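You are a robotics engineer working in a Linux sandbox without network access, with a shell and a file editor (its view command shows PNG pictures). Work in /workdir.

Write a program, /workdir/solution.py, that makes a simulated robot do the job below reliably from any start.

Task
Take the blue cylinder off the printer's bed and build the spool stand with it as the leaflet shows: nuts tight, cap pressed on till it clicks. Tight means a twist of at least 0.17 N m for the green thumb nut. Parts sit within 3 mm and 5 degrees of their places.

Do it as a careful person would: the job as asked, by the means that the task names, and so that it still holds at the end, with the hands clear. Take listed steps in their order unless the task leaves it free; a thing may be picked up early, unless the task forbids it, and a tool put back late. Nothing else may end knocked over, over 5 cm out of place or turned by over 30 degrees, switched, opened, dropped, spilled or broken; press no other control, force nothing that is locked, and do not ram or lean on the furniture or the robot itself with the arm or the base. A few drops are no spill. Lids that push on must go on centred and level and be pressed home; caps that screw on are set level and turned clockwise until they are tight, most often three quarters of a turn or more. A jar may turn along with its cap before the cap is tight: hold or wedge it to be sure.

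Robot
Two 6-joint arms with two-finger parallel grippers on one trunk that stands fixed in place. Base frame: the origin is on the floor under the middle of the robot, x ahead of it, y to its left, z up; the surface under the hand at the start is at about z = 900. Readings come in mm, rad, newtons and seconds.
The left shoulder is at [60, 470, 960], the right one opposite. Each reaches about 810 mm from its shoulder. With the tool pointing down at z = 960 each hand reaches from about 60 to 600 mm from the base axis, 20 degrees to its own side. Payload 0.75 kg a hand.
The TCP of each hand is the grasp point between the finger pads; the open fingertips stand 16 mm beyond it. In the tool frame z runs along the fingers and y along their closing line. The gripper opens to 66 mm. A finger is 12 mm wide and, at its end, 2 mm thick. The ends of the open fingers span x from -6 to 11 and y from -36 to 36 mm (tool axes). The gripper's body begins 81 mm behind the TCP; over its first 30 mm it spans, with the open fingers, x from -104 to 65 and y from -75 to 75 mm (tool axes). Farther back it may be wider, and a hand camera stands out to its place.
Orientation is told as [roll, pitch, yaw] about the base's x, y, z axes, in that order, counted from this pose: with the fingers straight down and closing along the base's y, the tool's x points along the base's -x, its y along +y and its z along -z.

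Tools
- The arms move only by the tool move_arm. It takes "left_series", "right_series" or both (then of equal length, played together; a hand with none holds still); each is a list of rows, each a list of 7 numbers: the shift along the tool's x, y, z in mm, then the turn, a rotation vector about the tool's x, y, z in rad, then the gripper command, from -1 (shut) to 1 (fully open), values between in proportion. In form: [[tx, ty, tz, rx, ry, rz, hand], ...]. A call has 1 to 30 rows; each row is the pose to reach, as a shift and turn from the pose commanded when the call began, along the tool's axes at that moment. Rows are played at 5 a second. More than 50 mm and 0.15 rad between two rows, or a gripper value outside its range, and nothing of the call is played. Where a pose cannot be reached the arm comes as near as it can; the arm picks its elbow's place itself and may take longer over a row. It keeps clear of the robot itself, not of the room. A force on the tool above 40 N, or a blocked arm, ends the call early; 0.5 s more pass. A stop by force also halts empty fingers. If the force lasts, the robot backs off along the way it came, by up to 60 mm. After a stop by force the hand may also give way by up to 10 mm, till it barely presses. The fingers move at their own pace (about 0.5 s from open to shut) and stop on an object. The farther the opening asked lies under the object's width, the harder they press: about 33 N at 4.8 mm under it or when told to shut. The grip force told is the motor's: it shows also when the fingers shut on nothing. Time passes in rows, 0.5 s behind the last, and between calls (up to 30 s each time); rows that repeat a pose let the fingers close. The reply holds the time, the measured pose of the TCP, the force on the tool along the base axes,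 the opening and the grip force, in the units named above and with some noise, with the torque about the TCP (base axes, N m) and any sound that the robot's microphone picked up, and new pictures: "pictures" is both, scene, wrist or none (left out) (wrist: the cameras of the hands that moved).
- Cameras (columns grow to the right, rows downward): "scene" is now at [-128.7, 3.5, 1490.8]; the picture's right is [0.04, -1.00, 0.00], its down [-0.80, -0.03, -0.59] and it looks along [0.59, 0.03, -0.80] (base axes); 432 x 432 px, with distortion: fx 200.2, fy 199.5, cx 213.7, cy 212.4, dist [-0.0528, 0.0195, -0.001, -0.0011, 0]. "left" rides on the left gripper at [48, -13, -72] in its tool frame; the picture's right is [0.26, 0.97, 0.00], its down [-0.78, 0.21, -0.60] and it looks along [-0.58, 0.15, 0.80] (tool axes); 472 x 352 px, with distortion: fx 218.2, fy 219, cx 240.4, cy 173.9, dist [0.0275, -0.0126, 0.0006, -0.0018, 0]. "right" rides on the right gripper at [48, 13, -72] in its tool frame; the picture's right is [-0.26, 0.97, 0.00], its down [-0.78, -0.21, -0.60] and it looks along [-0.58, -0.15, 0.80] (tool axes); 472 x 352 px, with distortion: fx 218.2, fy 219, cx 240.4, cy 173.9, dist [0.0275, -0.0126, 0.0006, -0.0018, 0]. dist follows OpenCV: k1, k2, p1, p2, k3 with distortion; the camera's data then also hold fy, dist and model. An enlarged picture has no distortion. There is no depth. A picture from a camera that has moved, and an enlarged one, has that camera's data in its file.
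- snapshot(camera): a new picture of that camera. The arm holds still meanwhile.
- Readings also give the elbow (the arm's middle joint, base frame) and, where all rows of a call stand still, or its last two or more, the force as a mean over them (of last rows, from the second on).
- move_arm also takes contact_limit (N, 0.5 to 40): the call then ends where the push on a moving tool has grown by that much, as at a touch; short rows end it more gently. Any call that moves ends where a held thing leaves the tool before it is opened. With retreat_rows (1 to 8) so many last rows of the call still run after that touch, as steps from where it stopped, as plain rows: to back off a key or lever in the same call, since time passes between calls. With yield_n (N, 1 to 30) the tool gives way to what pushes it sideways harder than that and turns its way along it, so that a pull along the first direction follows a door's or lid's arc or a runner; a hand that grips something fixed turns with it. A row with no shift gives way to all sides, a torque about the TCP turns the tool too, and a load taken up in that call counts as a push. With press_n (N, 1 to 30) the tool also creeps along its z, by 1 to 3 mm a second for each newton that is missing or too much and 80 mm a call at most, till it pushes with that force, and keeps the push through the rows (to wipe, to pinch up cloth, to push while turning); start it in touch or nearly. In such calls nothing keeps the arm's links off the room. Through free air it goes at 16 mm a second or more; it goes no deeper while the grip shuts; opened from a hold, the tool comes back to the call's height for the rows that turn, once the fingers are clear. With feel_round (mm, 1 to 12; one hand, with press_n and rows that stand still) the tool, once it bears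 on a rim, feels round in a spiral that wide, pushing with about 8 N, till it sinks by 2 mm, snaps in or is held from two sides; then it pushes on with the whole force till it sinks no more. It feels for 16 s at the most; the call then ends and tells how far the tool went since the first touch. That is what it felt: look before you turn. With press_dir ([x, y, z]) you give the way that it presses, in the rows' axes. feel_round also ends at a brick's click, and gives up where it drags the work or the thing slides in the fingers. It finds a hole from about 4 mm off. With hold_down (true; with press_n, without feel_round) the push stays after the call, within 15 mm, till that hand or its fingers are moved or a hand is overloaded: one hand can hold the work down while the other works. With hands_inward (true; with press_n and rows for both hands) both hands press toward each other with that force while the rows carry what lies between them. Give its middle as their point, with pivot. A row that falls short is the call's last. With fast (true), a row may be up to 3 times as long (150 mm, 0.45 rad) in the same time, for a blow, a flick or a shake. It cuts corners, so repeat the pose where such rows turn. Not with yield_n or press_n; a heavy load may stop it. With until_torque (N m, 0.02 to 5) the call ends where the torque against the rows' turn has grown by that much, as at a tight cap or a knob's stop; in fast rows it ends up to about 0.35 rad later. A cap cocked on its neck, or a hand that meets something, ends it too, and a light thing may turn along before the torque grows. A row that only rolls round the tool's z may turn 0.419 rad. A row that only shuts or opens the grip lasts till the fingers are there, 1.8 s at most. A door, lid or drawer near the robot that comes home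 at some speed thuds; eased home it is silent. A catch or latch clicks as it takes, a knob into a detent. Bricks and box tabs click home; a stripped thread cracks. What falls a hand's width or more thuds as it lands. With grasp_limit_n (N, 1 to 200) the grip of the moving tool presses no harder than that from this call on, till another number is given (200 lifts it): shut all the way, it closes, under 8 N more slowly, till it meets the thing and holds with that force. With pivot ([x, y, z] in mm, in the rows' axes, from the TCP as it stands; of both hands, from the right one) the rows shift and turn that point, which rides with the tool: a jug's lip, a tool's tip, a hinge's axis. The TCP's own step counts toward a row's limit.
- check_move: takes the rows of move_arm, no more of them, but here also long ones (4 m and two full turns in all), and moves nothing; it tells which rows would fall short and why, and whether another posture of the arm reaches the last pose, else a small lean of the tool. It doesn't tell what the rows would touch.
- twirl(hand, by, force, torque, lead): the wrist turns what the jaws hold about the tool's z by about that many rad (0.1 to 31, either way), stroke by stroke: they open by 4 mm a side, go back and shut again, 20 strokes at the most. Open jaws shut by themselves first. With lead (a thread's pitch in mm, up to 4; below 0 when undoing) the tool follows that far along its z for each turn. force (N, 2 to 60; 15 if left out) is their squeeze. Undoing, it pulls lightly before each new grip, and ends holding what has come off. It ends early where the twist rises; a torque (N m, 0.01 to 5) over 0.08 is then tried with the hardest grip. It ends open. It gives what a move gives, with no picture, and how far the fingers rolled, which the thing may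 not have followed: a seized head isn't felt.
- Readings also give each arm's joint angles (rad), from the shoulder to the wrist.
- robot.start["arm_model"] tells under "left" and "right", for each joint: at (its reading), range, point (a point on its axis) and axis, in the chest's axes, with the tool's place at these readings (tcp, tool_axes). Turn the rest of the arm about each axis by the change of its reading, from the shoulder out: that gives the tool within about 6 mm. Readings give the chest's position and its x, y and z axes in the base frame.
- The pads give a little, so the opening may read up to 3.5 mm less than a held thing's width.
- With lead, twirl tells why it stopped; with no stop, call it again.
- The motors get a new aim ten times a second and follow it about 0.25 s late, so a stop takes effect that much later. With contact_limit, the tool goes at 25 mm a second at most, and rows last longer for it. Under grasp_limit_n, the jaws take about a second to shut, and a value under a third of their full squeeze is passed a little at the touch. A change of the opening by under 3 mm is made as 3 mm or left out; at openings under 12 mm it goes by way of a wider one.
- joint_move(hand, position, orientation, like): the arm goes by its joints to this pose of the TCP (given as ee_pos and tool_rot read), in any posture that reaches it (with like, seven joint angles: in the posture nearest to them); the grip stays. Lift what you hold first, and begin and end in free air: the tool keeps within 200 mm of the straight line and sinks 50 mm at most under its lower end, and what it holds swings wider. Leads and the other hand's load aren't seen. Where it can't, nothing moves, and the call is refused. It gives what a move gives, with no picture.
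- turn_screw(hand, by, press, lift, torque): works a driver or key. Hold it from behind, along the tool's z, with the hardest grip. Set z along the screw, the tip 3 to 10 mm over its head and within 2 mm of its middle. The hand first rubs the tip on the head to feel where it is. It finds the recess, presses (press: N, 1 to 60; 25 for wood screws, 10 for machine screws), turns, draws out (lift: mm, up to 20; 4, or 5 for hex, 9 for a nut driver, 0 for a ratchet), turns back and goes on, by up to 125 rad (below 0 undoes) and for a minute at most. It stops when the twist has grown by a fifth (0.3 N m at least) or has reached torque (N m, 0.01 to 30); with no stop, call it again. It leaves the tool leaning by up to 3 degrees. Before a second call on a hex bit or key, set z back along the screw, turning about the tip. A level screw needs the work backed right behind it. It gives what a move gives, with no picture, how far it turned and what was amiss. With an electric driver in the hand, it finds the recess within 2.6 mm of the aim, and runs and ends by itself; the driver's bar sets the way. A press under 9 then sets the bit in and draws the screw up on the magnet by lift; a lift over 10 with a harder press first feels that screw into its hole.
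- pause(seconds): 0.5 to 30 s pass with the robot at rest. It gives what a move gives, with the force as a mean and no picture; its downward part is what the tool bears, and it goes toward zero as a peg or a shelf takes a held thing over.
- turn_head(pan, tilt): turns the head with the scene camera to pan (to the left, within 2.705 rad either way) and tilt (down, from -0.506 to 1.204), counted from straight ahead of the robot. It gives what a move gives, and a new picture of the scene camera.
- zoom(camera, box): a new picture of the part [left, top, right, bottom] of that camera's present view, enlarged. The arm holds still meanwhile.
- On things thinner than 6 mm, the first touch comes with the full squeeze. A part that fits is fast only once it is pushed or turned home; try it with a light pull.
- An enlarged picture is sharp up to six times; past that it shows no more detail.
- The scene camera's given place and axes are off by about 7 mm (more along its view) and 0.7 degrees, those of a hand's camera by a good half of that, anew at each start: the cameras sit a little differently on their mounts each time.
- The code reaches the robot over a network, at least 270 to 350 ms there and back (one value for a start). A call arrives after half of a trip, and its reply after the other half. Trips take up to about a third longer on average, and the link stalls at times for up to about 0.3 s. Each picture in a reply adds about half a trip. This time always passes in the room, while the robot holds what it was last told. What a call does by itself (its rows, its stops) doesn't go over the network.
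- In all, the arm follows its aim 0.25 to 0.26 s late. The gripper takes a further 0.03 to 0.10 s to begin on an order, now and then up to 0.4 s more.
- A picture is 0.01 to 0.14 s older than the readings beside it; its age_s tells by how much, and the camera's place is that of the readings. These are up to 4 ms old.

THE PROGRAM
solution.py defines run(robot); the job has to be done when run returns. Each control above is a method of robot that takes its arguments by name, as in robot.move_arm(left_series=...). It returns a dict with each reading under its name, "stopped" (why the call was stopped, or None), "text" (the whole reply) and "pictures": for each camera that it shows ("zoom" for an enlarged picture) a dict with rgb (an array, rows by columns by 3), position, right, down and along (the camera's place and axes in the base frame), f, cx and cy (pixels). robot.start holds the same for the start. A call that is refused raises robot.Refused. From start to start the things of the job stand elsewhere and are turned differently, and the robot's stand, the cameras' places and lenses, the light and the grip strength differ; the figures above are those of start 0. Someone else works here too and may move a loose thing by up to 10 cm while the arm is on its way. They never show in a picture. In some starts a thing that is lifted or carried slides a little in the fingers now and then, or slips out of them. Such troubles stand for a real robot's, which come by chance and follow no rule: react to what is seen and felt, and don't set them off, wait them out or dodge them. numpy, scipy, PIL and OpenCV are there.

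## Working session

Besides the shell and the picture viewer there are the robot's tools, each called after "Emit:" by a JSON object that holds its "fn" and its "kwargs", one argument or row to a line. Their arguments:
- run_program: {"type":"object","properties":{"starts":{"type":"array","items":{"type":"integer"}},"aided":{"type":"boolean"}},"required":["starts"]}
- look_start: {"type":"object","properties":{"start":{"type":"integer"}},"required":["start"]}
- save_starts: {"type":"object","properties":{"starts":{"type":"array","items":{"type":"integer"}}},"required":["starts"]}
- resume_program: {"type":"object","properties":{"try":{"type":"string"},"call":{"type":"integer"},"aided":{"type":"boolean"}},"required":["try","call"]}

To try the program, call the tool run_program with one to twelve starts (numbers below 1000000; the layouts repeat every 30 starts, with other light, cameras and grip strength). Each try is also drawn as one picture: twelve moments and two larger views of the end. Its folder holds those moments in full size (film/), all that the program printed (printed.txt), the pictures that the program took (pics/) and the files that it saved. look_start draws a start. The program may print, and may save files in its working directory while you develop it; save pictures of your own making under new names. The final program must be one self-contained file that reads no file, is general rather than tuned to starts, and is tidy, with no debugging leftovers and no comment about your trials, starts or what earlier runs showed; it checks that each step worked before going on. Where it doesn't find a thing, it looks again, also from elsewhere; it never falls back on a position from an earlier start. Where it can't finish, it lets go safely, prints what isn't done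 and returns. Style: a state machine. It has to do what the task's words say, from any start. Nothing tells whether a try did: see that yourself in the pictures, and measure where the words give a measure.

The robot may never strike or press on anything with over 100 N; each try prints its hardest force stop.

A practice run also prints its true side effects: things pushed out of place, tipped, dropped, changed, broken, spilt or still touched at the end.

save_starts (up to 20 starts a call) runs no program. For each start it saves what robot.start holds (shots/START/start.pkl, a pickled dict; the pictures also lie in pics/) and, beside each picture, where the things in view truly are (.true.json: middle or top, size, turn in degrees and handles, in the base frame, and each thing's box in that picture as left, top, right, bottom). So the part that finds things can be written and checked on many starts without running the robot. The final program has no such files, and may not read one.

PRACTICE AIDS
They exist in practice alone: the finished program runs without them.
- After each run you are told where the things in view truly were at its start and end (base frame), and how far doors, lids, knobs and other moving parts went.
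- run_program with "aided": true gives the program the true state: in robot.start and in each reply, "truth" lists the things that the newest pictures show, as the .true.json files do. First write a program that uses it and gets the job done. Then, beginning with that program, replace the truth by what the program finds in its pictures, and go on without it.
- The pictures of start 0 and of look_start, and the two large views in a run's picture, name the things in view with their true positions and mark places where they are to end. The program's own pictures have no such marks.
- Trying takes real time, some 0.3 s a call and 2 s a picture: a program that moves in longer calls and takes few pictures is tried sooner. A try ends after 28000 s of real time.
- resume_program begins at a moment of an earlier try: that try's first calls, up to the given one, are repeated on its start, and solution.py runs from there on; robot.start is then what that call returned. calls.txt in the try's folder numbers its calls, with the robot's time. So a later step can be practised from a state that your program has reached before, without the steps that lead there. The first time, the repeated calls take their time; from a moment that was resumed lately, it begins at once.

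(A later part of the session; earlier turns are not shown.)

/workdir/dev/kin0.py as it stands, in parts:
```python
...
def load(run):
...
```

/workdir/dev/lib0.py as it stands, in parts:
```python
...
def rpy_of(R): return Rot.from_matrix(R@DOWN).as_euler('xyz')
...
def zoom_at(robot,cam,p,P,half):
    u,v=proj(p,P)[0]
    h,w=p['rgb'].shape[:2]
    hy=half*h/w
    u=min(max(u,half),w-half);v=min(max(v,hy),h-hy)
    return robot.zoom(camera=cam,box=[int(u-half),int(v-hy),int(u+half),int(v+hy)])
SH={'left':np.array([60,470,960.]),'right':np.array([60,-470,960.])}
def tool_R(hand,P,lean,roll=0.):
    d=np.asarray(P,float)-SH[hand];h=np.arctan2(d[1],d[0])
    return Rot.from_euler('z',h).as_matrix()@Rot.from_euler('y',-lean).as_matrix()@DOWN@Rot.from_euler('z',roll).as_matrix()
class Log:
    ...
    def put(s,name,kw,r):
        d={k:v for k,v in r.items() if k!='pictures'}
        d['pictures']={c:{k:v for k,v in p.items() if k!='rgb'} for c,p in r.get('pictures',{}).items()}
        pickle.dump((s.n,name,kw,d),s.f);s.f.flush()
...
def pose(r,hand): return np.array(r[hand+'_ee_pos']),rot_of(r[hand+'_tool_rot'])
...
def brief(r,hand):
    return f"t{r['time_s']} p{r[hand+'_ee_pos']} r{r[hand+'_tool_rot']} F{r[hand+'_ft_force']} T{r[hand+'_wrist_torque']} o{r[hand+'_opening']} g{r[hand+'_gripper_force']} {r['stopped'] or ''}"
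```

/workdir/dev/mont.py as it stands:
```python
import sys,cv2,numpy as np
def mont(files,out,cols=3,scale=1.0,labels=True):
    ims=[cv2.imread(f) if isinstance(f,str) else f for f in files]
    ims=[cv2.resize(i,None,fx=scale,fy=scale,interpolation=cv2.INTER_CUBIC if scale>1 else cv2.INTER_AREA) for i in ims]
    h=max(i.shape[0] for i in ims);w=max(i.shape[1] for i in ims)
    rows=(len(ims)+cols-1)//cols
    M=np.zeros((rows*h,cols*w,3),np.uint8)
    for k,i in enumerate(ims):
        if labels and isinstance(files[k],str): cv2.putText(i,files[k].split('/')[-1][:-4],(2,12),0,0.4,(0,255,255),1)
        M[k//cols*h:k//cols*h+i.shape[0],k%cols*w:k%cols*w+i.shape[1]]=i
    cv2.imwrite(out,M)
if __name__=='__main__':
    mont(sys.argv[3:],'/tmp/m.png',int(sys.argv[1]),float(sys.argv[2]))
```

```bash
cd /workdir; cat >> dev/lib0.py <<'E'
L1,L2,L3,BEND=305.85,300.0,199.71,0.196
def rx(a): c,s=np.cos(a),np.sin(a);return np.array([[1,0,0],[0,c,-s],[0,s,c]])
def ry(a): c,s=np.cos(a),np.sin(a);return np.array([[c,0,s],[0,1,0],[-s,0,c]])
def rz(a): c,s=np.cos(a),np.sin(a);return np.array([[c,-s,0],[s,c,0],[0,0,1]])
def qread(r,hand):
    q=np.array(r[hand+'_joint angles'])[[0,1,3,4,5,6]]
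    return q*([-1,1,1,-1,1,-1] if hand=='left' else 1)
def fk(hand,q):
    A=rz(q[0]);p=SH[hand]+A@ry(q[1]+BEND)[:,2]*L1
    A=A@ry(q[1]+q[2]);p=p+A[:,2]*L2
    A=A@rz(q[3])@ry(q[4])@rz(q[5])
    return p+A[:,2]*L3,A
def ik(hand,P,R):
    w=P-R[:,2]*L3-SH[hand];d=np.linalg.norm(w)
    c=(d*d-L1*L1-L2*L2)/(2*L1*L2)
    if c>1: return None
    e=np.arccos(c);q0=np.arctan2(w[1],w[0])
    q1=np.arccos(w[2]/d)-np.arctan2(L2*np.sin(e),L1+L2*c)-BEND;q2=e+BEND
    M=(rz(q0)@ry(q1+q2)).T@R
    return np.array([q0,q1,q2,np.arctan2(M[1,2],M[0,2]),np.arccos(np.clip(M[2,2],-1,1)),np.arctan2(M[2,1],-M[2,0])])
class Arm:
    def __init__(s,rb,hand): s.rb=rb;s.h=hand;s.g=1;s.P,s.R=pose(rb.last,hand)
    def jm(s,P,R):
        r=s.rb.joint_move(hand=s.h,position=[float(x) for x in P],orientation=[float(x) for x in rpy_of(R)]);s.P,s.R=np.array(P,float),R;return r
    def play(s,poses,**kw):
        rows=[[*map(float,s.R.T@(P-s.P)),*map(float,Rot.from_matrix(s.R.T@R).as_rotvec()),float(s.g)] for P,R in poses]
        s.P,s.R=poses[-1]
        r=s.rb.move_arm(**{s.h+'_series':rows},**kw)
        s.rb.put('cmd',dict(hand=s.h,P=s.P,R=s.R),{})
        return r
    def go(s,P,R=None,step=30,hold=0,**kw):
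        P=np.array(P,float);R=s.R if R is None else R
        w=Rot.from_matrix(s.R.T@R).as_rotvec()
        n=min(30-hold,int(max(np.linalg.norm(P-s.P)/step,np.linalg.norm(w)/0.12))+1)
        return s.play([(s.P+(P-s.P)*min(i,n)/n,s.R@Rot.from_rotvec(w*min(i,n)/n).as_matrix()) for i in range(1,n+hold+1)],**kw)
CAM={'left':np.array([48.2,-12.9,-72]),'right':np.array([48.2,12.9,-72])}
E
cat dev/lib0.py > solution.py; cat >> solution.py <<'E'
def run(robot):
    rb=Log(robot)
    T={t['name']:np.array(t['centre']) for t in robot.start['truth']}
    B=T['spool stand base']
    A={h:Arm(rb,h) for h in SH}
    park={'left':[60,200,1120],'right':[200,-520,1120]}
    for h in SH: A[h].jm(park[h],tool_R(h,park[h],0))
    r=rb.turn_head(pan=0,tilt=0.8)
    p=r['pictures']['scene']
    zoom_at(rb,'scene',p,B,36)
    rng=np.random.default_rng(1)
    for h in ('right','left'):
        a=A[h];u=B-SH[h];u[2]=0;u/=np.linalg.norm(u);v=np.array([-u[1],u[0],0])
        P=B-120*u+[0,0,150];a.go(P,tool_R(h,P,0.3))
        k=0
        while k<26:
            P=B-rng.uniform(-20,200)*u+rng.uniform(-90,90)*v;P[2]=rng.uniform(1000,1080)
            R=tool_R(h,P,rng.uniform(-0.1,0.8))@rx(rng.uniform(-.25,.25)*(k%2))@rz(rng.uniform(-1.,1.))
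            q=ik(h,P,R)
            if q is None or q[2]<0.5: continue
            c=R.T@(B-[0,0,20]-P)-CAM[h];s=1 if h=='left' else -1
            c=np.array([[.256*s,.9665,0],[-.7757,.2058*s,-.5967],[-.5767,.153*s,.8025]])@c
            if c[2]<0 or abs(c[0]/c[2])>0.55 or not -0.55<c[1]/c[2]<-0.2: continue
            if np.linalg.norm(Rot.from_matrix(a.R.T@R).as_rotvec())>2.5: continue
            r=a.go(P,R,hold=2,pictures='wrist');k+=1
            if r['stopped']: print(brief(r,h));return
        P=B-120*u+[0,0,180];a.go(P,tool_R(h,P,0.3))
        if h=='right':
          q0=ik(h,a.P,a.R)
          for j in range(6):
            for d in [.01,.02,.03,.04,.05,.04,.03,.02,.01,0,-.01,-.02,-.03,-.02,-.01,0]:
                a.play([fk(h,q0+np.eye(6)[j]*d*(0.5 if j<3 else 1))])
        a.go(park[h],tool_R(h,park[h],0))
E
```

```text
(no output)
```

Emit:
{"fn": "run_program", "kwargs": {
  "starts": [0,21],
  "aided": true
}}

```text
start 0: the program ran to its end; ended at 266 s after 158 calls; force stops 0; side effects: none; picture: runs/007_start0/film.png
truly, at the start (base frame, mm): spool stand base middle [388.0, 3.0, 931.0], turned -102.0 degrees; blue cylinder middle [761.0, -267.0, 1061.0], turned -143.0 degrees; cone clamp middle [531.0, -149.0, 925.0], turned 101.0 degrees; platter bearing middle [367.0, -168.0, 906.0], turned 125.0 degrees; spool platter middle [464.0, 233.0, 926.0], turned 89.0 degrees; green thumb nut middle [329.0, 146.0, 907.0], turned -84.0 degrees; green thumb nut middle [280.0, -15.0, 907.0], turned -165.0 degrees; end cap middle [452.0, 143.0, 910.0], turned -169.0 degrees; open glue pot middle [570.0, -15.0, 909.0], turned -90.0 degrees; foam glue dabber middle [615.0, -75.0, 925.0]; sanding block middle [605.0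, 240.0, 915.0], turned -32.0 degrees; sponge middle [635.0, 95.0, 916.0]; spool stand leaflet middle [378.0, 520.0, 1033.0], turned -91.0 degrees
truly, at the end (base frame, mm): spool stand base middle [388.0, 3.0, 931.0], turned -102.0 degrees; blue cylinder middle [761.0, -267.0, 1061.0], turned -143.0 degrees; cone clamp middle [531.0, -149.0, 925.0], turned 101.0 degrees; platter bearing middle [367.0, -168.0, 906.0], turned 125.0 degrees; spool platter middle [464.0, 233.0, 926.0], turned 89.0 degrees; green thumb nut middle [329.0, 146.0, 907.0], turned -84.0 degrees; green thumb nut middle [280.0, -15.0, 907.0], turned -165.0 degrees; end cap middle [452.0, 143.0, 910.0], turned -169.0 degrees; support scrap middle [546.0, -679.0, 905.0], turned 30.0 degrees
truly, parts that move: cable chain slides from 0 (shut) to 52 (open) mm: 0 at the start, 0 to 0 on the way, 0 at the end; print bed slides from 0 (shut) to 150 (open) mm: 150 at the start, 150 to 150 on the way, 150 at the end; laptop lid turns from 0 (shut) to 135 (open) degrees: 123 at the start, 123 to 123 on the way, 123 at the end; top bench drawer unit drawer slides from 0 (shut) to 445 (open) mm: 0 at the start, 0 to 0 on the way, 0 at the end

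start 21: the program ran to its end; ended at 273 s after 158 calls; force stops 0; side effects: none; picture: runs/007_start21/film.png
truly, at the start (base frame, mm): spool stand base middle [520.0, -11.0, 931.0], turned 87.0 degrees; blue cylinder middle [818.0, -310.0, 1061.0], turned -124.0 degrees; cone clamp middle [555.0, -331.0, 925.0], turned 96.0 degrees; platter bearing middle [378.0, -267.0, 906.0], turned 2.0 degrees; spool platter middle [505.0, 180.0, 926.0], turned -109.0 degrees; green thumb nut middle [385.0, -121.0, 907.0], turned -14.0 degrees; green thumb nut middle [346.0, 181.0, 907.0], turned -34.0 degrees; end cap middle [341.0, 10.0, 910.0], turned 92.0 degrees; open glue pot middle [620.0, -15.0, 909.0], turned -90.0 degrees; spool stand leaflet middle [453.0, 495.0, 1033.0], turned -92.0 degrees; foam glue dabber middle [665.0, -75.0, 925.0]
truly, at the end (base frame, mm): spool stand base middle [520.0, -11.0, 931.0], turned 87.0 degrees; blue cylinder middle [818.0, -310.0, 1061.0], turned -124.0 degrees; cone clamp middle [555.0, -331.0, 925.0], turned 96.0 degrees; platter bearing middle [378.0, -267.0, 906.0], turned 2.0 degrees; spool platter middle [505.0, 180.0, 926.0], turned -109.0 degrees; green thumb nut middle [385.0, -121.0, 907.0], turned -14.0 degrees; green thumb nut middle [346.0, 181.0, 907.0], turned -34.0 degrees; end cap middle [341.0, 10.0, 910.0], turned 92.0 degrees
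truly, parts that move: cable chain slides from 0 (shut) to 52 (open) mm: 0 at the start, 0 to 0 on the way, 0 at the end; print bed slides from 0 (shut) to 150 (open) mm: 150 at the start, 150 to 150 on the way, 150 at the end; laptop lid turns from 0 (shut) to 135 (open) degrees: 123 at the start, 123 to 123 on the way, 123 at the end
```

```bash
cd /workdir; ls runs
```

```text
002_start1
004_start0
005_start0
006_start0
007_start0
007_start21
```

```bash
cd /workdir; cat > dev/fric.py <<'E'
from kin0 import *
np.set_printoptions(precision=1,suppress=True,linewidth=200)
def jac(h,q):
    p,R=fk(h,q);J=np.zeros((6,6))
    for j in range(6):
        p2,R2=fk(h,q+np.eye(6)[j]*1e-5);J[:3,j]=(p2-p)/1e-2;J[3:,j]=Rot.from_matrix(R2@R.T).as_rotvec()/1e-5
    return J
def rows(run):
    L=load(run);out=[]
    for i,(n,name,kw,d) in enumerate(L):
        if name=='cmd':
            h=kw['hand'];r=L[i-1][3];qc=ik(h,kw['P'],kw['R']);q=qread(r,h)
            tau=jac(h,q).T@np.r_[r[h+'_ft_force'],r[h+'_wrist_torque']]
            out.append((n,h,qc,q,tau,np.array(r[h+'_ee_pos'])-kw['P'],fk(h,q)[0]-r[h+'_ee_pos']))
    return out
if __name__=='__main__':
  o=rows('/workdir/runs/007_start0');prev=None
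  for n,h,qc,q,tau,dp,e in o[:16]:
    if prev is not None: print(n,h[0],''.join('+' if x>0 else '-' for x in qc-prev),(qc-q)*1000,np.array2string(tau,precision=2),dp,e)
    prev=qc
  for run in ('007_start0','007_start21'):
    o=rows('/workdir/runs/'+run)
    for j in range(6):
        s=o[28+16*j:44+16*j];q0=s[-1][2][j]
        if j==0 or j==3: print('cmd',np.array([x[2][j]-q0 for x in s])*1000)
        print(j,'q',np.array([x[3][j]-q0 for x in s])*1000)
        if run=='007_start0':print('  tau',np.array2string(np.array([x[4][j] for x in s]),precision=2))
E
cd dev; python3 fric.py; cd ..; python3 dev/mont.py 4 0.7 runs/007_start0/pics/00[6-9]_right.png runs/007_start21/pics/00[6-9]_right.png runs/007_start21/pics/14[0-3]_left.png
```

```text
6 r +-++-- [  3.8 -28.7  -3.9   3.   -7.6  -5.3] [-0.44  0.3  -2.38 -0.02 -1.14  0.05] [  1.3  -1.4 -16.3] [ 0.3 -0.3 -0.4]
7 r -+-++- [ -2.4  -3.4 -12.8   3.    2.    0.4] [ 0.96  1.09  3.57 -0.1   2.31 -0.05] [-1.7 -1.3 -6.8] [0.  0.  0.4]
8 r --+--+ [ -2.1 -41.9  -1.2  -0.    8.2   2.1] [ 0.15  0.39 -2.99  0.01 -2.65 -0.03] [  2.7   5.  -20. ] [ 0.1 -0.2  0.4]
9 r +-+--+ [  7.4 -26.   -1.5  -6.6  -9.6  10.8] [-0.21  0.15 -2.84 -0.13 -1.56 -0.  ] [  2.   -0.1 -11.5] [-0.1 -0.3 -0.2]
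10 r -+-+-- [ -1.9   0.8 -16.2   2.   -2.9   3.1] [ 0.17  0.75  3.17 -0.01  1.79 -0.03] [-2.5 -3.5 -6.3] [-0.2  0.  -0.1]
11 r --++-+ [ -4.5 -30.3   1.5   8.6  -6.5  -1.4] [-0.07  0.53 -2.35  0.16 -1.25 -0.1 ] [ -0.6   1.4 -12. ] [ 0.3 -0.1  0. ]
12 r ++--+- [ -3.2  -0.3 -13.6   5.    0.3  -8.1] [-0.3   0.98  3.81 -0.02  2.26  0.05] [-1.8 -2.5 -5.4] [-0.5  0.4  0.4]
13 r --++-- [ -7.3 -30.5   0.7  20.9  -8.5 -16.9] [-0.11  0.37 -2.85  0.33 -1.36 -0.04] [ -1.5   0.7 -14.7] [-0.2  0.1  0. ]
14 r +---++ [  1.  -29.6 -16.9  -3.    8.    2.6] [-0.34  1.91  1.31 -0.11 -0.21  0.03] [  0.1   0.7 -17. ] [0.4 0.1 0. ]
15 r +-+--- [  1.7 -28.4   3.9  -5.2 -11.1   1.5] [ 0.56 -0.15 -2.5  -0.23 -1.31 -0.  ] [  1.    1.  -10.3] [ 0.   0.  -0.4]
16 r -+-++- [ -4.8   0.9 -17.2   3.    2.3  -1.9] [ 0.1   0.77  3.53 -0.    2.28 -0.02] [-3.  -0.4 -6.5] [-0.3 -0.2  0.4]
17 r +++++- [-0.1 -6.1  8.9 10.3 -0.8 -8.1] [-0.39 -1.4  -0.99 -0.1  -0.35 -0.03] [2.8 0.4 0.1] [-0.2  0.1 -0.7]
18 r --+--+ [ -0.8 -30.2   0.8 -12.  -11.9  14.7] [-0.15  0.63 -2.48  0.02 -1.2   0.03] [ -1.    0.8 -13.6] [-0.1 -0.  -0.4]
19 r ++--++ [  0.8  -0.  -13.1   2.1   1.6  -3.8] [-0.85  0.44  2.42  0.06  1.14  0.03] [-1.  -3.1 -4.9] [-0.   0.  -0.1]
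20 r +--++- [  4.   -0.9 -12.2   0.   -1.    2.4] [-0.08  0.25  2.8  -0.06  1.48 -0.02] [ 0.3 -3.5 -5.9] [0.2 0.1 0.4]
cmd [  5.  10.  15.  20.  25.  20.  15.  10.   5.   0.  -5. -10. -15. -10.  -5.   0.]
0 q [ 0.5  5.5  7.5 14.5 23.5 23.5 19.5 14.5 11.5  5.5 -1.5 -6.5 -9.5 -9.5 -8.5 -2.5]
  tau [-0.07 -0.27 -0.16  0.18 -0.51  0.03  0.27  0.34  0.69  0.44  0.36  0.27  0.01 -0.25 -0.72 -0.31]
1 q [34.3 33.3 33.3 33.3 33.3 33.3 33.3 33.3 33.3 33.3 33.3 29.3 22.3 20.3 20.3 20.3]
  tau [ 0.56 -0.29  1.49 -0.13 -0.88  0.71 -0.78  0.15  0.84  0.01  1.2   0.57 -0.21 -1.11  0.83 -0.83]
2 q [11.2 18.2 25.2 27.2 30.2 34.2 30.2 25.2 20.2 18.2  7.2  0.2 -0.8 -2.8  4.2  6.2]
  tau [-1.75 -0.7  -3.01 -2.16 -2.5   2.61  1.5   2.67 -0.34  2.79  2.16  2.85  2.23 -2.05 -2.65 -2.12]
cmd [ 10.  20.  30.  40.  50.  40.  30.  20.  10.   0. -10. -20. -30. -20. -10.   0.]
3 q [  3.  17.  30.  35.  49.  47.  33.  30.  16.   3.  -5. -12. -24. -19. -12.  -3.]
  tau [ 0.09 -0.09 -0.11  0.11 -0.05 -0.02  0.22  0.23  0.07  0.18  0.13  0.17  0.18  0.12 -0.33  0.01]
4 q [  0.9   9.9  18.9  28.9  44.9  46.9  37.9  25.9   9.9   7.9  -6.1 -21.1 -23.1 -21.1 -11.1  -0.1]
  tau [-0.13 -0.33 -0.73 -0.86  0.44  1.38  0.21 -0.11 -0.98  1.47  0.36 -1.35  0.91  0.92  1.08  1.18]
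5 q [  7.  14.  21.  35.  37.  38.  35.  24.  14.   7.  -9. -14. -28. -21. -16.   2.]
  tau [-0.04 -0.03 -0.04 -0.02 -0.04  0.06  0.02 -0.01  0.06  0.03 -0.02  0.05  0.01 -0.02 -0.03  0.01]
cmd [  5.  10.  15.  20.  25.  20.  15.  10.   5.   0.  -5. -10. -15. -10.  -5.   0.]
0 q [  2.7   6.7   9.7  16.7  20.7  18.7  14.7  11.7   7.7   2.7  -0.3  -7.3 -13.3 -13.3  -7.3   0.7]
1 q [36.1 36.1 36.1 36.1 36.1 37.1 37.1 37.1 37.1 37.1 37.1 37.1 36.1 36.1 36.1 34.1]
2 q [  9.5   9.5   8.5   9.5   9.5   9.5   4.5 -12.5 -12.5 -12.5 -12.5 -12.5 -11.5 -11.5  -7.5  -5.5]
cmd [ 10.  20.  30.  40.  50.  40.  30.  20.  10.   0. -10. -20. -30. -20. -10.   0.]
3 q [  3.  21.  23.  35.  45.  45.  37.  24.  14.   2.  -2. -16. -30. -19. -17.  -7.]
4 q [  6.8  18.8  27.8  39.8  46.8  49.8  44.8  35.8  23.8   7.8   4.8  -7.2 -25.2 -23.2 -13.2  -2.2]
5 q [  5.  17.  23.  38.  44.  44.  33.  26.  19.   3.  -2. -17. -24. -24. -12.  -9.][ WARN:0@0.036] global loadsave.cpp:275 findDecoder imread_('runs/007_start21/pics/14[0-3]_left.png'): can't open/read file: check file path/integrity
Traceback (most recent call last):
  File "/workdir/dev/mont.py", line 13, in <module>
    mont(sys.argv[3:],'/tmp/m.png',int(sys.argv[1]),float(sys.argv[2]))
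    ~~~~^^^^^^^^^^^^^^^^^^^^^^^^^^^^^^^^^^^^^^^^^^^^^^^^^^^^^^^^^^^^^^^
  File "/workdir/dev/mont.py", line 4, in mont
    ims=[cv2.resize(i,None,fx=scale,fy=scale,interpolation=cv2.INTER_CUBIC if scale>1 else cv2.INTER_AREA) for i in ims]
         ~~~~~~~~~~^^^^^^^^^^^^^^^^^^^^^^^^^^^^^^^^^^^^^^^^^^^^^^^^^^^^^^^^^^^^^^^^^^^^^^^^^^^^^^^^^^^^^^^
cv2.error: OpenCV(4.12.0) /io/opencv/modules/imgproc/src/resize.cpp:4208: error: (-215:Assertion failed) !ssize.empty() in function 'resize'
```

View /tmp/m.png

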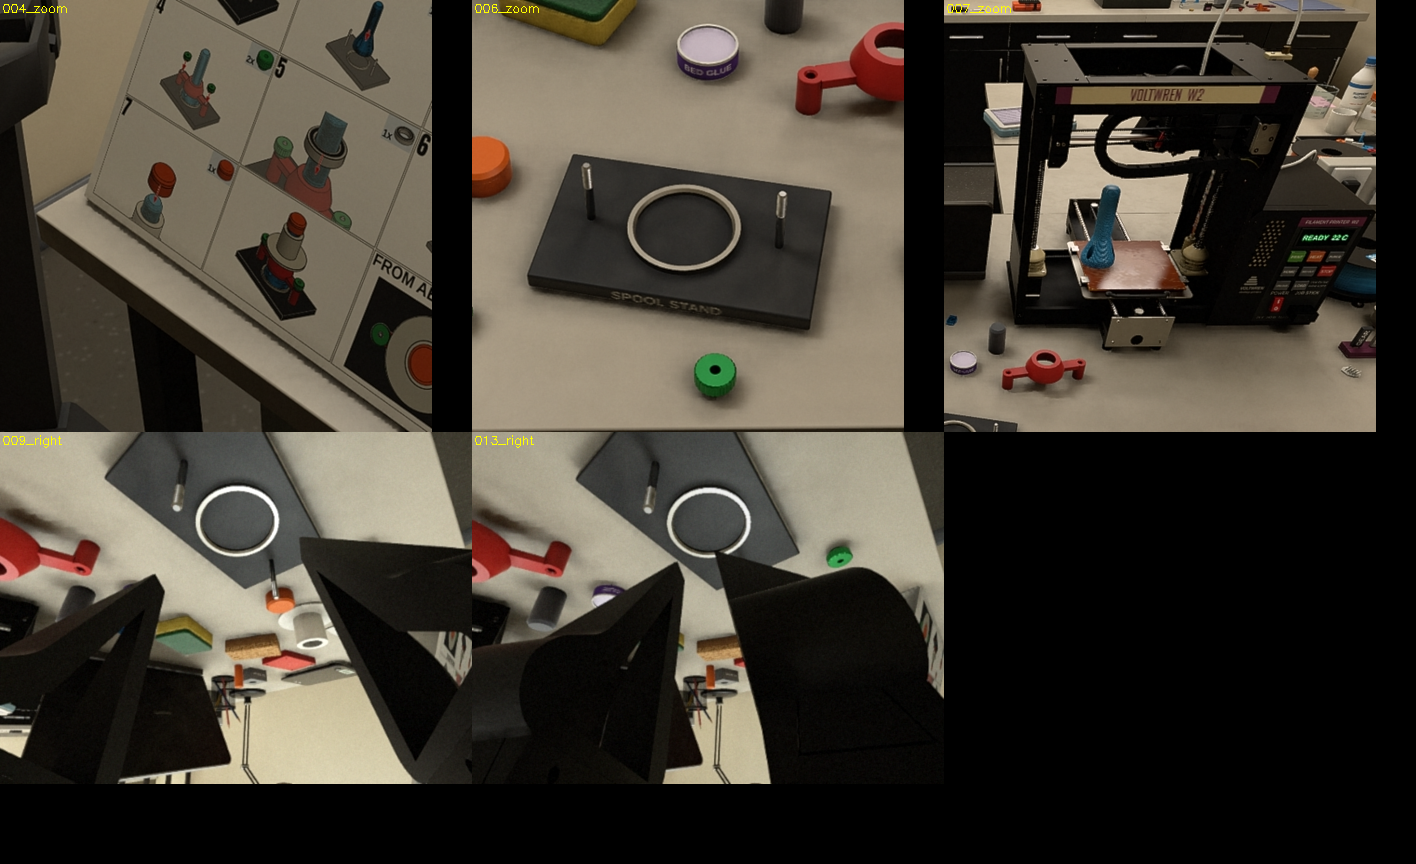

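```bash
cd /workdir/dev; python3 - <<'E'
from fric import *
for run in ('007_start0','007_start21'):
  o=rows('/workdir/runs/'+run);L={e[0]:e for e in load('/workdir/runs/'+run) if e[1]!='cmd'}
  for j in ((0,5) if run=='007_start0' else (0,)):
    s=o[28+16*j:44+16*j];q0=s[-1][2]
    for n,h,qc,q,tau,dp,e in s[:12]: print(n,((qc-q0)*1000)[j].round(),(q-q0)*1000,dp,L[n][3][h+'_ft_force'],L[n][3][h+'_wrist_torque'])
print(L[40][3]['text'][-420:])
E
```

```text
33 5.0 [ 0.5 41.3  7.2 -0.   2.9 -3. ] [  3.9   2.5 -21.6] [3.3, 4.5, -1.3] [-0.05, -0.04, 0.0]
34 10.0 [ 5.5 40.3  7.2 -0.   2.9 -2. ] [  4.    2.  -21.3] [3.8, 4.4, -1.5] [0.01, -0.03, 0.03]
35 15.0 [ 7.5 40.3  7.2  2.   2.9 -2. ] [  4.5   1.9 -20.9] [5.4, 7.5, 1.1] [-0.21, 0.11, -0.05]
36 20.0 [14.5 40.3  7.2  2.   2.9  0. ] [  3.8   2.3 -20.6] [3.4, 5.6, -0.8] [-0.13, 0.06, 0.04]
37 25.0 [23.5 38.3  7.2  2.   2.9  0. ] [  3.1   3.  -20.2] [1.2, -0.4, -4.6] [0.27, -0.16, 0.05]
38 20.0 [23.5 38.3  6.2  2.   2.9 -2. ] [  1.2   4.2 -19.8] [2.6, 4.2, -1.3] [0.22, -0.13, -0.03]
39 15.0 [19.5 38.3  6.2 -0.   2.9 -2. ] [  0.7   4.4 -19.6] [2.1, 4.1, -1.8] [0.23, -0.09, 0.03]
40 10.0 [14.5 38.3  6.2 -0.   2.9 -2. ] [  0.3   4.4 -19.3] [1.4, 3.4, -3.1] [0.27, -0.11, 0.0]
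41 5.0 [11.5 36.3  4.2 -2.   4.9 -2. ] [  0.3   4.6 -18.7] [2.7, 6.6, 1.1] [0.08, 0.0, 0.02]
42 0.0 [ 5.5 36.3  4.2 -2.   4.9 -3. ] [  0.3   4.3 -18.8] [3.4, 6.5, 1.4] [0.06, 0.07, 0.04]
43 -5.0 [-1.5 36.3  4.2 -2.   4.9 -3. ] [  1.2   3.7 -18.5] [4.3, 7.6, 1.3] [-0.14, 0.18, -0.02]
44 -10.0 [-6.5 36.3  4.2 -2.   2.9 -3. ] [  1.    3.8 -18.1] [2.3, 4.2, -0.3] [-0.04, 0.1, 0.02]
113 10.0 [ 0.5 15.3 11.2  2.  -0.1  7. ] [ -0.    1.1 -10.8] [0.6, 2.4, 1.1] [-0.19, 0.08, 0.03]
114 20.0 [ 0.5 15.3 11.2 -2.  -0.1 14. ] [  0.7   0.6 -10.8] [0.1, -0.4, 0.0] [0.03, 0.05, 0.05]
115 30.0 [ 0.5 15.3 11.2 -0.  -0.1 21. ] [  0.3   0.9 -10.8] [1.8, 1.1, 1.0] [-0.23, 0.04, 0.01]
116 40.0 [ 0.5 15.3 11.2  2.  -0.1 35. ] [ -0.    1.1 -10.9] [1.4, 2.9, 2.5] [-0.18, 0.1, 0.02]
117 50.0 [ 0.5 15.3 11.2  2.  -0.1 37. ] [ -0.    1.1 -10.9] [-0.5, 0.1, -1.2] [0.01, 0.0, 0.04]
118 40.0 [-1.5 15.3 11.2  2.  -2.1 38. ] [  0.4   1.3 -10.7] [-0.1, -0.5, -0.8] [0.2, -0.04, -0.04]
119 30.0 [-1.5 15.3 11.2  2.  -2.1 35. ] [  0.4   1.3 -10.7] [2.7, 2.2, 2.0] [0.0, 0.08, 0.0]
120 20.0 [-1.5 15.3 11.2  2.  -2.1 24. ] [  0.5   1.2 -10.8] [4.0, 6.1, 4.5] [-0.07, 0.11, 0.02]
121 10.0 [ 0.5 15.3 11.2 -0.  -2.1 14. ] [  0.5   1.1 -10.9] [0.3, 0.9, 0.0] [0.02, 0.06, -0.04]
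122 0.0 [ 0.5 15.3 11.2 -0.  -2.1  7. ] [  0.5   1.  -10.9] [2.1, 2.9, 1.0] [0.0, 0.08, -0.01]
123 -10.0 [ 0.5 15.3 11.2 -0.  -2.1 -9. ] [  0.5   1.  -10.9] [1.6, 1.6, 1.7] [-0.06, 0.05, 0.02]
124 -20.0 [  0.5  15.3  13.2  -0.   -2.1 -14. ] [  0.5   1.  -11. ] [1.9, 2.1, 1.3] [0.01, 0.08, -0.03]
33 5.0 [ 2.7 50.1 -2.5  2.   0.8  0. ] [  5.6   4.3 -25.9] [14.6, 13.9, 7.0] [0.14, -0.04, 0.07]
34 10.0 [ 6.7 44.1  9.5  2.  -4.2  2. ] [  5.1   3.  -26.4] [16.0, 15.0, 9.2] [-0.2, 0.21, -0.06]
35 15.0 [ 9.7 43.1  9.5  2.  -4.2  2. ] [  5.4   2.6 -26.2] [5.3, 5.0, -0.2] [0.12, -0.11, -0.02]
36 20.0 [16.7 43.1  9.5  2.  -4.2  2. ] [  5.2   2.7 -26.1] [11.6, 12.2, 5.4] [0.02, 0.04, 0.03]
37 25.0 [20.7 43.1  9.5  2.  -2.2  2. ] [  5.    2.6 -25.8] [4.0, 5.0, -0.8] [0.16, -0.11, -0.02]
38 20.0 [18.7 41.1  9.5  2.  -2.2 -3. ] [  3.9   3.8 -25.2] [3.5, 6.1, -1.1] [0.18, -0.17, -0.05]
39 15.0 [14.7 41.1  9.5  2.  -2.2 -3. ] [  3.2   4.3 -25.1] [8.1, 9.3, 2.7] [0.03, 0.07, 0.08]
40 10.0 [11.7 41.1  8.5  2.  -2.2 -3. ] [  3.    4.3 -24.5] [-2.3, -1.5, -6.1] [0.17, -0.1, 0.04]
41 5.0 [ 7.7 39.1  8.5  2.  -2.2 -3. ] [  2.5   4.8 -24.3] [11.1, 12.4, 5.2] [-0.04, 0.11, 0.03]
42 0.0 [ 2.7 39.1  9.5  2.  -2.2 -3. ] [  2.5   5.  -24.2] [11.5, 11.2, 5.7] [-0.2, 0.18, 0.03]
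43 -5.0 [-0.3 39.1 13.5  2.  -6.2 -3. ] [  2.1   5.4 -24.6] [15.2, 15.4, 9.1] [-0.16, 0.15, 0.01]
44 -10.0 [-7.3 39.1 11.5  2.  -6.2 -3. ] [  2.4   4.9 -24.3] [5.2, 4.8, -0.4] [0.03, 0.0, 0.04]
8]
right_ft_force: [-2.3, -1.5, -6.1]
right_wrist_torque: [0.17, -0.1, 0.04]
right_opening: 66.1
right_gripper_force: 0.1
right_joint angles: [0.796, 0.508, 0.0, 0.77, 0.002, 1.611, -0.003]
right_elbow: [199.1, -329.0, 1192.9]
right joints allow a turn about the tool's z of: [2.967, -2.967]
chest position: [-0.0, -0.0, 960.1]
chest axes: [[1.0, 0.0, 0.0], [0.0, 1.0, 0.0], [0.0, 0.0, 1.0]]
head pan, tilt: [0.0, 0.801]
```

```bash
cd /workdir; cat dev/lib0.py > solution.py; cat >> solution.py <<'E'
def run(robot):
    rb=Log(robot)
    T={t['name']:np.array(t['centre']) for t in robot.start['truth']}
    A={h:Arm(rb,h) for h in SH}
    park={'left':[60,200,1120],'right':[200,-520,1120]}
    for h in SH: A[h].jm(park[h],tool_R(h,park[h],0))
    def view(h,C,lean,back,up,half,roll=0,side=0):
        a=A[h];u=C-SH[h];u[2]=0;u/=np.linalg.norm(u);v=np.array([-u[1],u[0],0])
        P=C-back*u+side*v+[0,0,up]
        a.go(P+[0,0,50],tool_R(h,P,lean,roll))
        r=a.go(P,hold=2,pictures='wrist')
        zoom_at(rb,h,r['pictures'][h],C,half)
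        a.go(P+[0,0,50])
    T['green thumb nut']=np.array([329,146,907.])
    view('right',T['platter bearing'],0.5,50,60,70)
    view('right',T['cone clamp'],0.7,75,60,130,-0.3)
    view('right',T['cone clamp'],0.2,30,110,130,0.3)
    view('right',T['spool stand base']+[-13,-61,10],0.7,50,45,70)
    view('right',T['blue cylinder'],1.0,150,60,130)
    A['right'].go(park['right'],tool_R('right',park['right'],0))
    view('left',T['green thumb nut'],0.7,50,55,40)
    view('left',T['green thumb nut'],0.0,0,70,40)
    view('left',T['end cap'],0.7,60,60,60)
    view('left',T['spool platter'],0.7,90,60,90)
    view('left',T['spool platter'],0.0,20,110,110)
E
```

```text
(no output)
```

Emit:
{"fn": "run_program", "kwargs": {
  "starts": [0],
  "aided": true
}}

```text
start 0: the program ran to its end; ended at 65 s after 43 calls; force stops 0; side effects: none; picture: runs/008_start0/film.png
truly, at the start (base frame, mm): spool stand base middle [388.0, 3.0, 931.0], turned -102.0 degrees; blue cylinder middle [761.0, -267.0, 1061.0], turned -143.0 degrees; cone clamp middle [531.0, -149.0, 925.0], turned 101.0 degrees; platter bearing middle [367.0, -168.0, 906.0], turned 125.0 degrees; spool platter middle [464.0, 233.0, 926.0], turned 89.0 degrees; green thumb nut middle [329.0, 146.0, 907.0], turned -84.0 degrees; green thumb nut middle [280.0, -15.0, 907.0], turned -165.0 degrees; end cap middle [452.0, 143.0, 910.0], turned -169.0 degrees; open glue pot middle [570.0, -15.0, 909.0], turned -90.0 degrees; foam glue dabber middle [615.0, -75.0, 925.0]; sanding block middle [605.0, 240.0, 915.0], turned -32.0 degrees; sponge middle [635.0, 95.0, 916.0]; spool stand leaflet middle [378.0, 520.0, 1033.0], turned -91.0 degrees
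truly, at the end (base frame, mm): spool stand base middle [388.0, 3.0, 931.0], turned -102.0 degrees; blue cylinder middle [761.0, -267.0, 1061.0], turned -143.0 degrees; cone clamp middle [531.0, -149.0, 925.0], turned 101.0 degrees; platter bearing middle [384.0, -236.0, 906.0], turned 119.0 degrees; spool platter middle [464.0, 233.0, 926.0], turned 89.0 degrees; green thumb nut middle [329.0, 146.0, 907.0], turned -84.0 degrees; green thumb nut middle [280.0, -15.0, 907.0], turned -165.0 degrees; end cap middle [452.0, 143.0, 910.0], turned -169.0 degrees; sanding block middle [605.0, 240.0, 915.0], turned -32.0 degrees; printed base plate middle [630.0, 400.0, 909.0], turned -86.0 degrees; sponge middle [635.0, 95.0, 916.0]; open glue pot middle [570.0, -15.0, 909.0], turned -90.0 degrees; spool stand leaflet middle [356.0, 567.0, 1033.0], turned -97.0 degrees; laptop lid middle [784.0, 104.0, 1022.0], turned to 123.0 degrees (shut 0.0, open 135.0); support scrap middle [701.0, 6.0, 905.0], turned -20.0 degrees; foam glue dabber middle [615.0, -75.0, 925.0]
truly, parts that move: print bed slides from 0 (shut) to 150 (open) mm: 150 at the start, 150 to 150 on the way, 150 at the end; cable chain slides from 0 (shut) to 52 (open) mm: 0 at the start, 0 to 0 on the way, 0 at the end; printer gantry slides from 0 (shut) to 162 (open) mm: 0 at the start, 0 to 0 on the way, 0 at the end; laptop lid turns from 0 (shut) to 135 (open) degrees: 123 at the start, 123 to 123 on the way, 123 at the end; print head slides from 0 (shut) to 100 (open) mm: 0 at the start, 0 to 0 on the way, 0 at the end; printer print button slides from 0 (shut) to 2 (open) mm: -0 at the start, -0 to -0 on the way, -0 at the end; printer home button slides from 0 (shut) to 2 (open) mm: -0 at the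 start, -0 to -0 on the way, -0 at the end; printer heat button slides from 0 (shut) to 2 (open) mm: -0 at the start, -0 to -0 on the way, -0 at the end
```

```bash
cd /workdir; python3 - <<'E'
import sys,glob,cv2;sys.path.insert(0,'dev')
from mont import mont
f=sorted(glob.glob('runs/008_start0/pics/*zoom.png'));print([x[-12:] for x in f])
mont([cv2.imread(x)[::-1,::-1].copy() for x in f],'/tmp/m.png',4,0.9)
E
```

```text
['006_zoom.png', '011_zoom.png', '016_zoom.png', '021_zoom.png', '026_zoom.png', '032_zoom.png', '037_zoom.png', '042_zoom.png', '047_zoom.png', '052_zoom.png']
```

View /tmp/m.png

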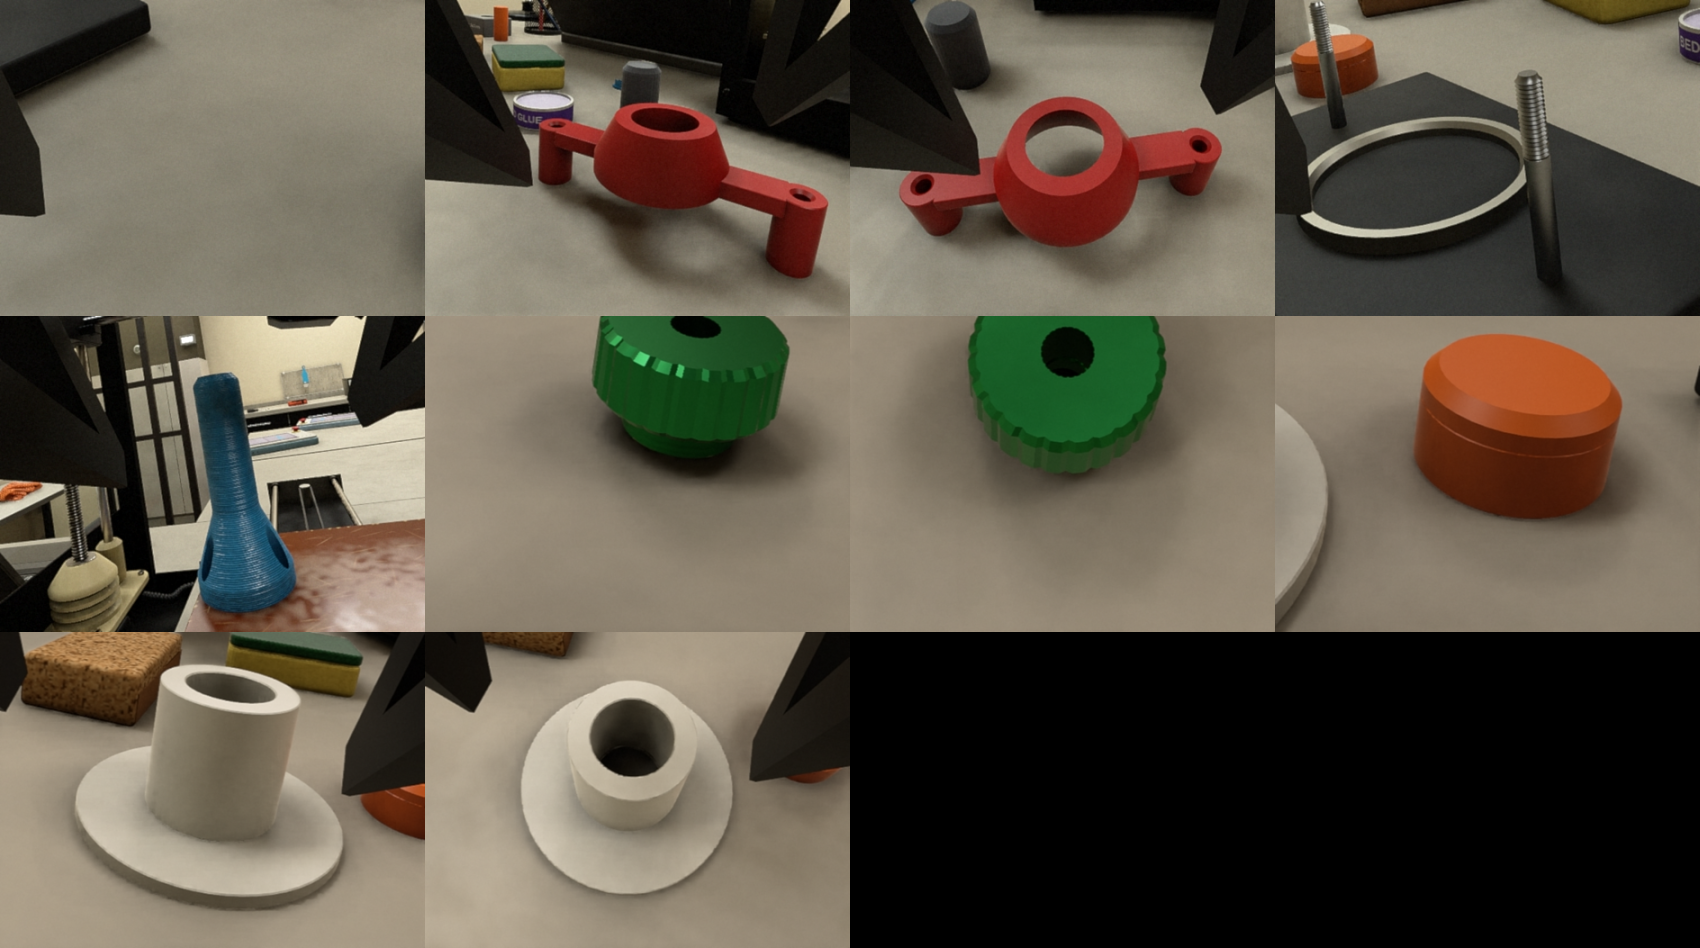

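```bash
cd /workdir/dev; python3 - <<'E'
from kin0 import *
for n,name,kw,d in load(8):
    if name=='move_arm':
        h='left' if 'left_series' in kw else 'right'
        if h=='left' and n>38 or n<8: print(n,brief(d,h)[:100],[(t['name'][-7:],t['centre']) for t in d.get('truth',[]) if t['name'][-7:] in('leaflet','bearing')])
print([t for t in load(8)[-5][3]['truth'] if 'lap' in t['name'] or 'plate' in t['name']])
for n,name,kw,d in load(8):
    if n==25 and name!='cmd': print([t for t in d['truth'] if 'print' in t['name'] and 'button' not in t['name'] or 'chain' in t['name']])
E
```

```text
3 t7.4 p[327.5, -207.2, 1011.0] r[0.002, -0.482, 0.77] F[-5.4, -5.8, -2.6] T[-0.21, 0.12, 0.0] o65.9 g [('bearing', [367.0, -168.0, 906.0])]
4 t9.0 p[330.3, -203.2, 965.4] r[0.002, -0.496, 0.775] F[-0.1, -0.4, 4.6] T[-0.22, 0.25, -0.01] o65.9  [('bearing', [381.0, -221.0, 906.0])]
6 t10.7 p[329.9, -204.9, 998.6] r[0.002, -0.462, 0.777] F[0.8, 1.9, -5.3] T[0.1, -0.21, -0.01] o65.9 g [('bearing', [384.0, -236.0, 906.0])]
7 t12.5 p[462.1, -192.0, 1026.4] r[-0.234, -0.642, 0.977] F[-7.2, -3.9, -1.6] T[-0.19, 0.28, 0.01] o65 [('bearing', [384.0, -236.0, 906.0])]
39 t59.6 p[383.8, 280.1, 1018.5] r[-0.005, -0.658, -0.529] F[1.6, 0.3, -6.9] T[-0.16, -0.16, 0.0] o65.9 [('bearing', [384.0, -236.0, 906.0]), ('leaflet', [357.0, 566.0, 1033.0])]
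40 t61.6 p[446.5, 244.4, 1079.8] r[-0.003, 0.012, -0.532] F[-11.7, 7.3, -6.9] T[-0.12, -0.05, -0.04] o6 [('bearing', [384.0, -236.0, 906.0]), ('leaflet', [356.0, 567.0, 1033.0])]
41 t63.2 p[449.7, 242.9, 1023.7] r[-0.003, 0.033, -0.53] F[10.8, -4.8, 4.9] T[0.1, 0.25, -0.02] o65.9 g [('bearing', [384.0, -236.0, 906.0]), ('leaflet', [356.0, 567.0, 1033.0])]
43 t65.0 p[447.7, 243.7, 1079.1] r[-0.002, 0.017, -0.532] F[-13.0, 8.2, -7.8] T[-0.17, -0.17, 0.01] o65 [('bearing', [384.0, -236.0, 906.0]), ('leaflet', [356.0, 567.0, 1033.0])]
[{'name': 'printed base plate', 'centre': [630.0, 400.0, 909.0], 'size': [120.0, 85.0, 18.0], 'yaw': -86.0, 'tilt': 0, 'foot_top_z': [900.0, 918.0]}, {'name': 'laptop lid', 'centre': [784.0, 104.0, 1022.0], 'handles': [[721.0, 104.0, 1121.0]], 'moves': 'turns', 'axis': [0.0, -1.0, 0.0], 'pivot': [848.0, 104.0, 924.0], 'now': 123.0, 'shut_open': [0.0, 135.0]}]
[{'name': 'printed base plate', 'centre': [630.0, 400.0, 909.0], 'size': [120.0, 85.0, 18.0], 'yaw': -86.0, 'tilt': 0, 'foot_top_z': [900.0, 918.0]}]
```

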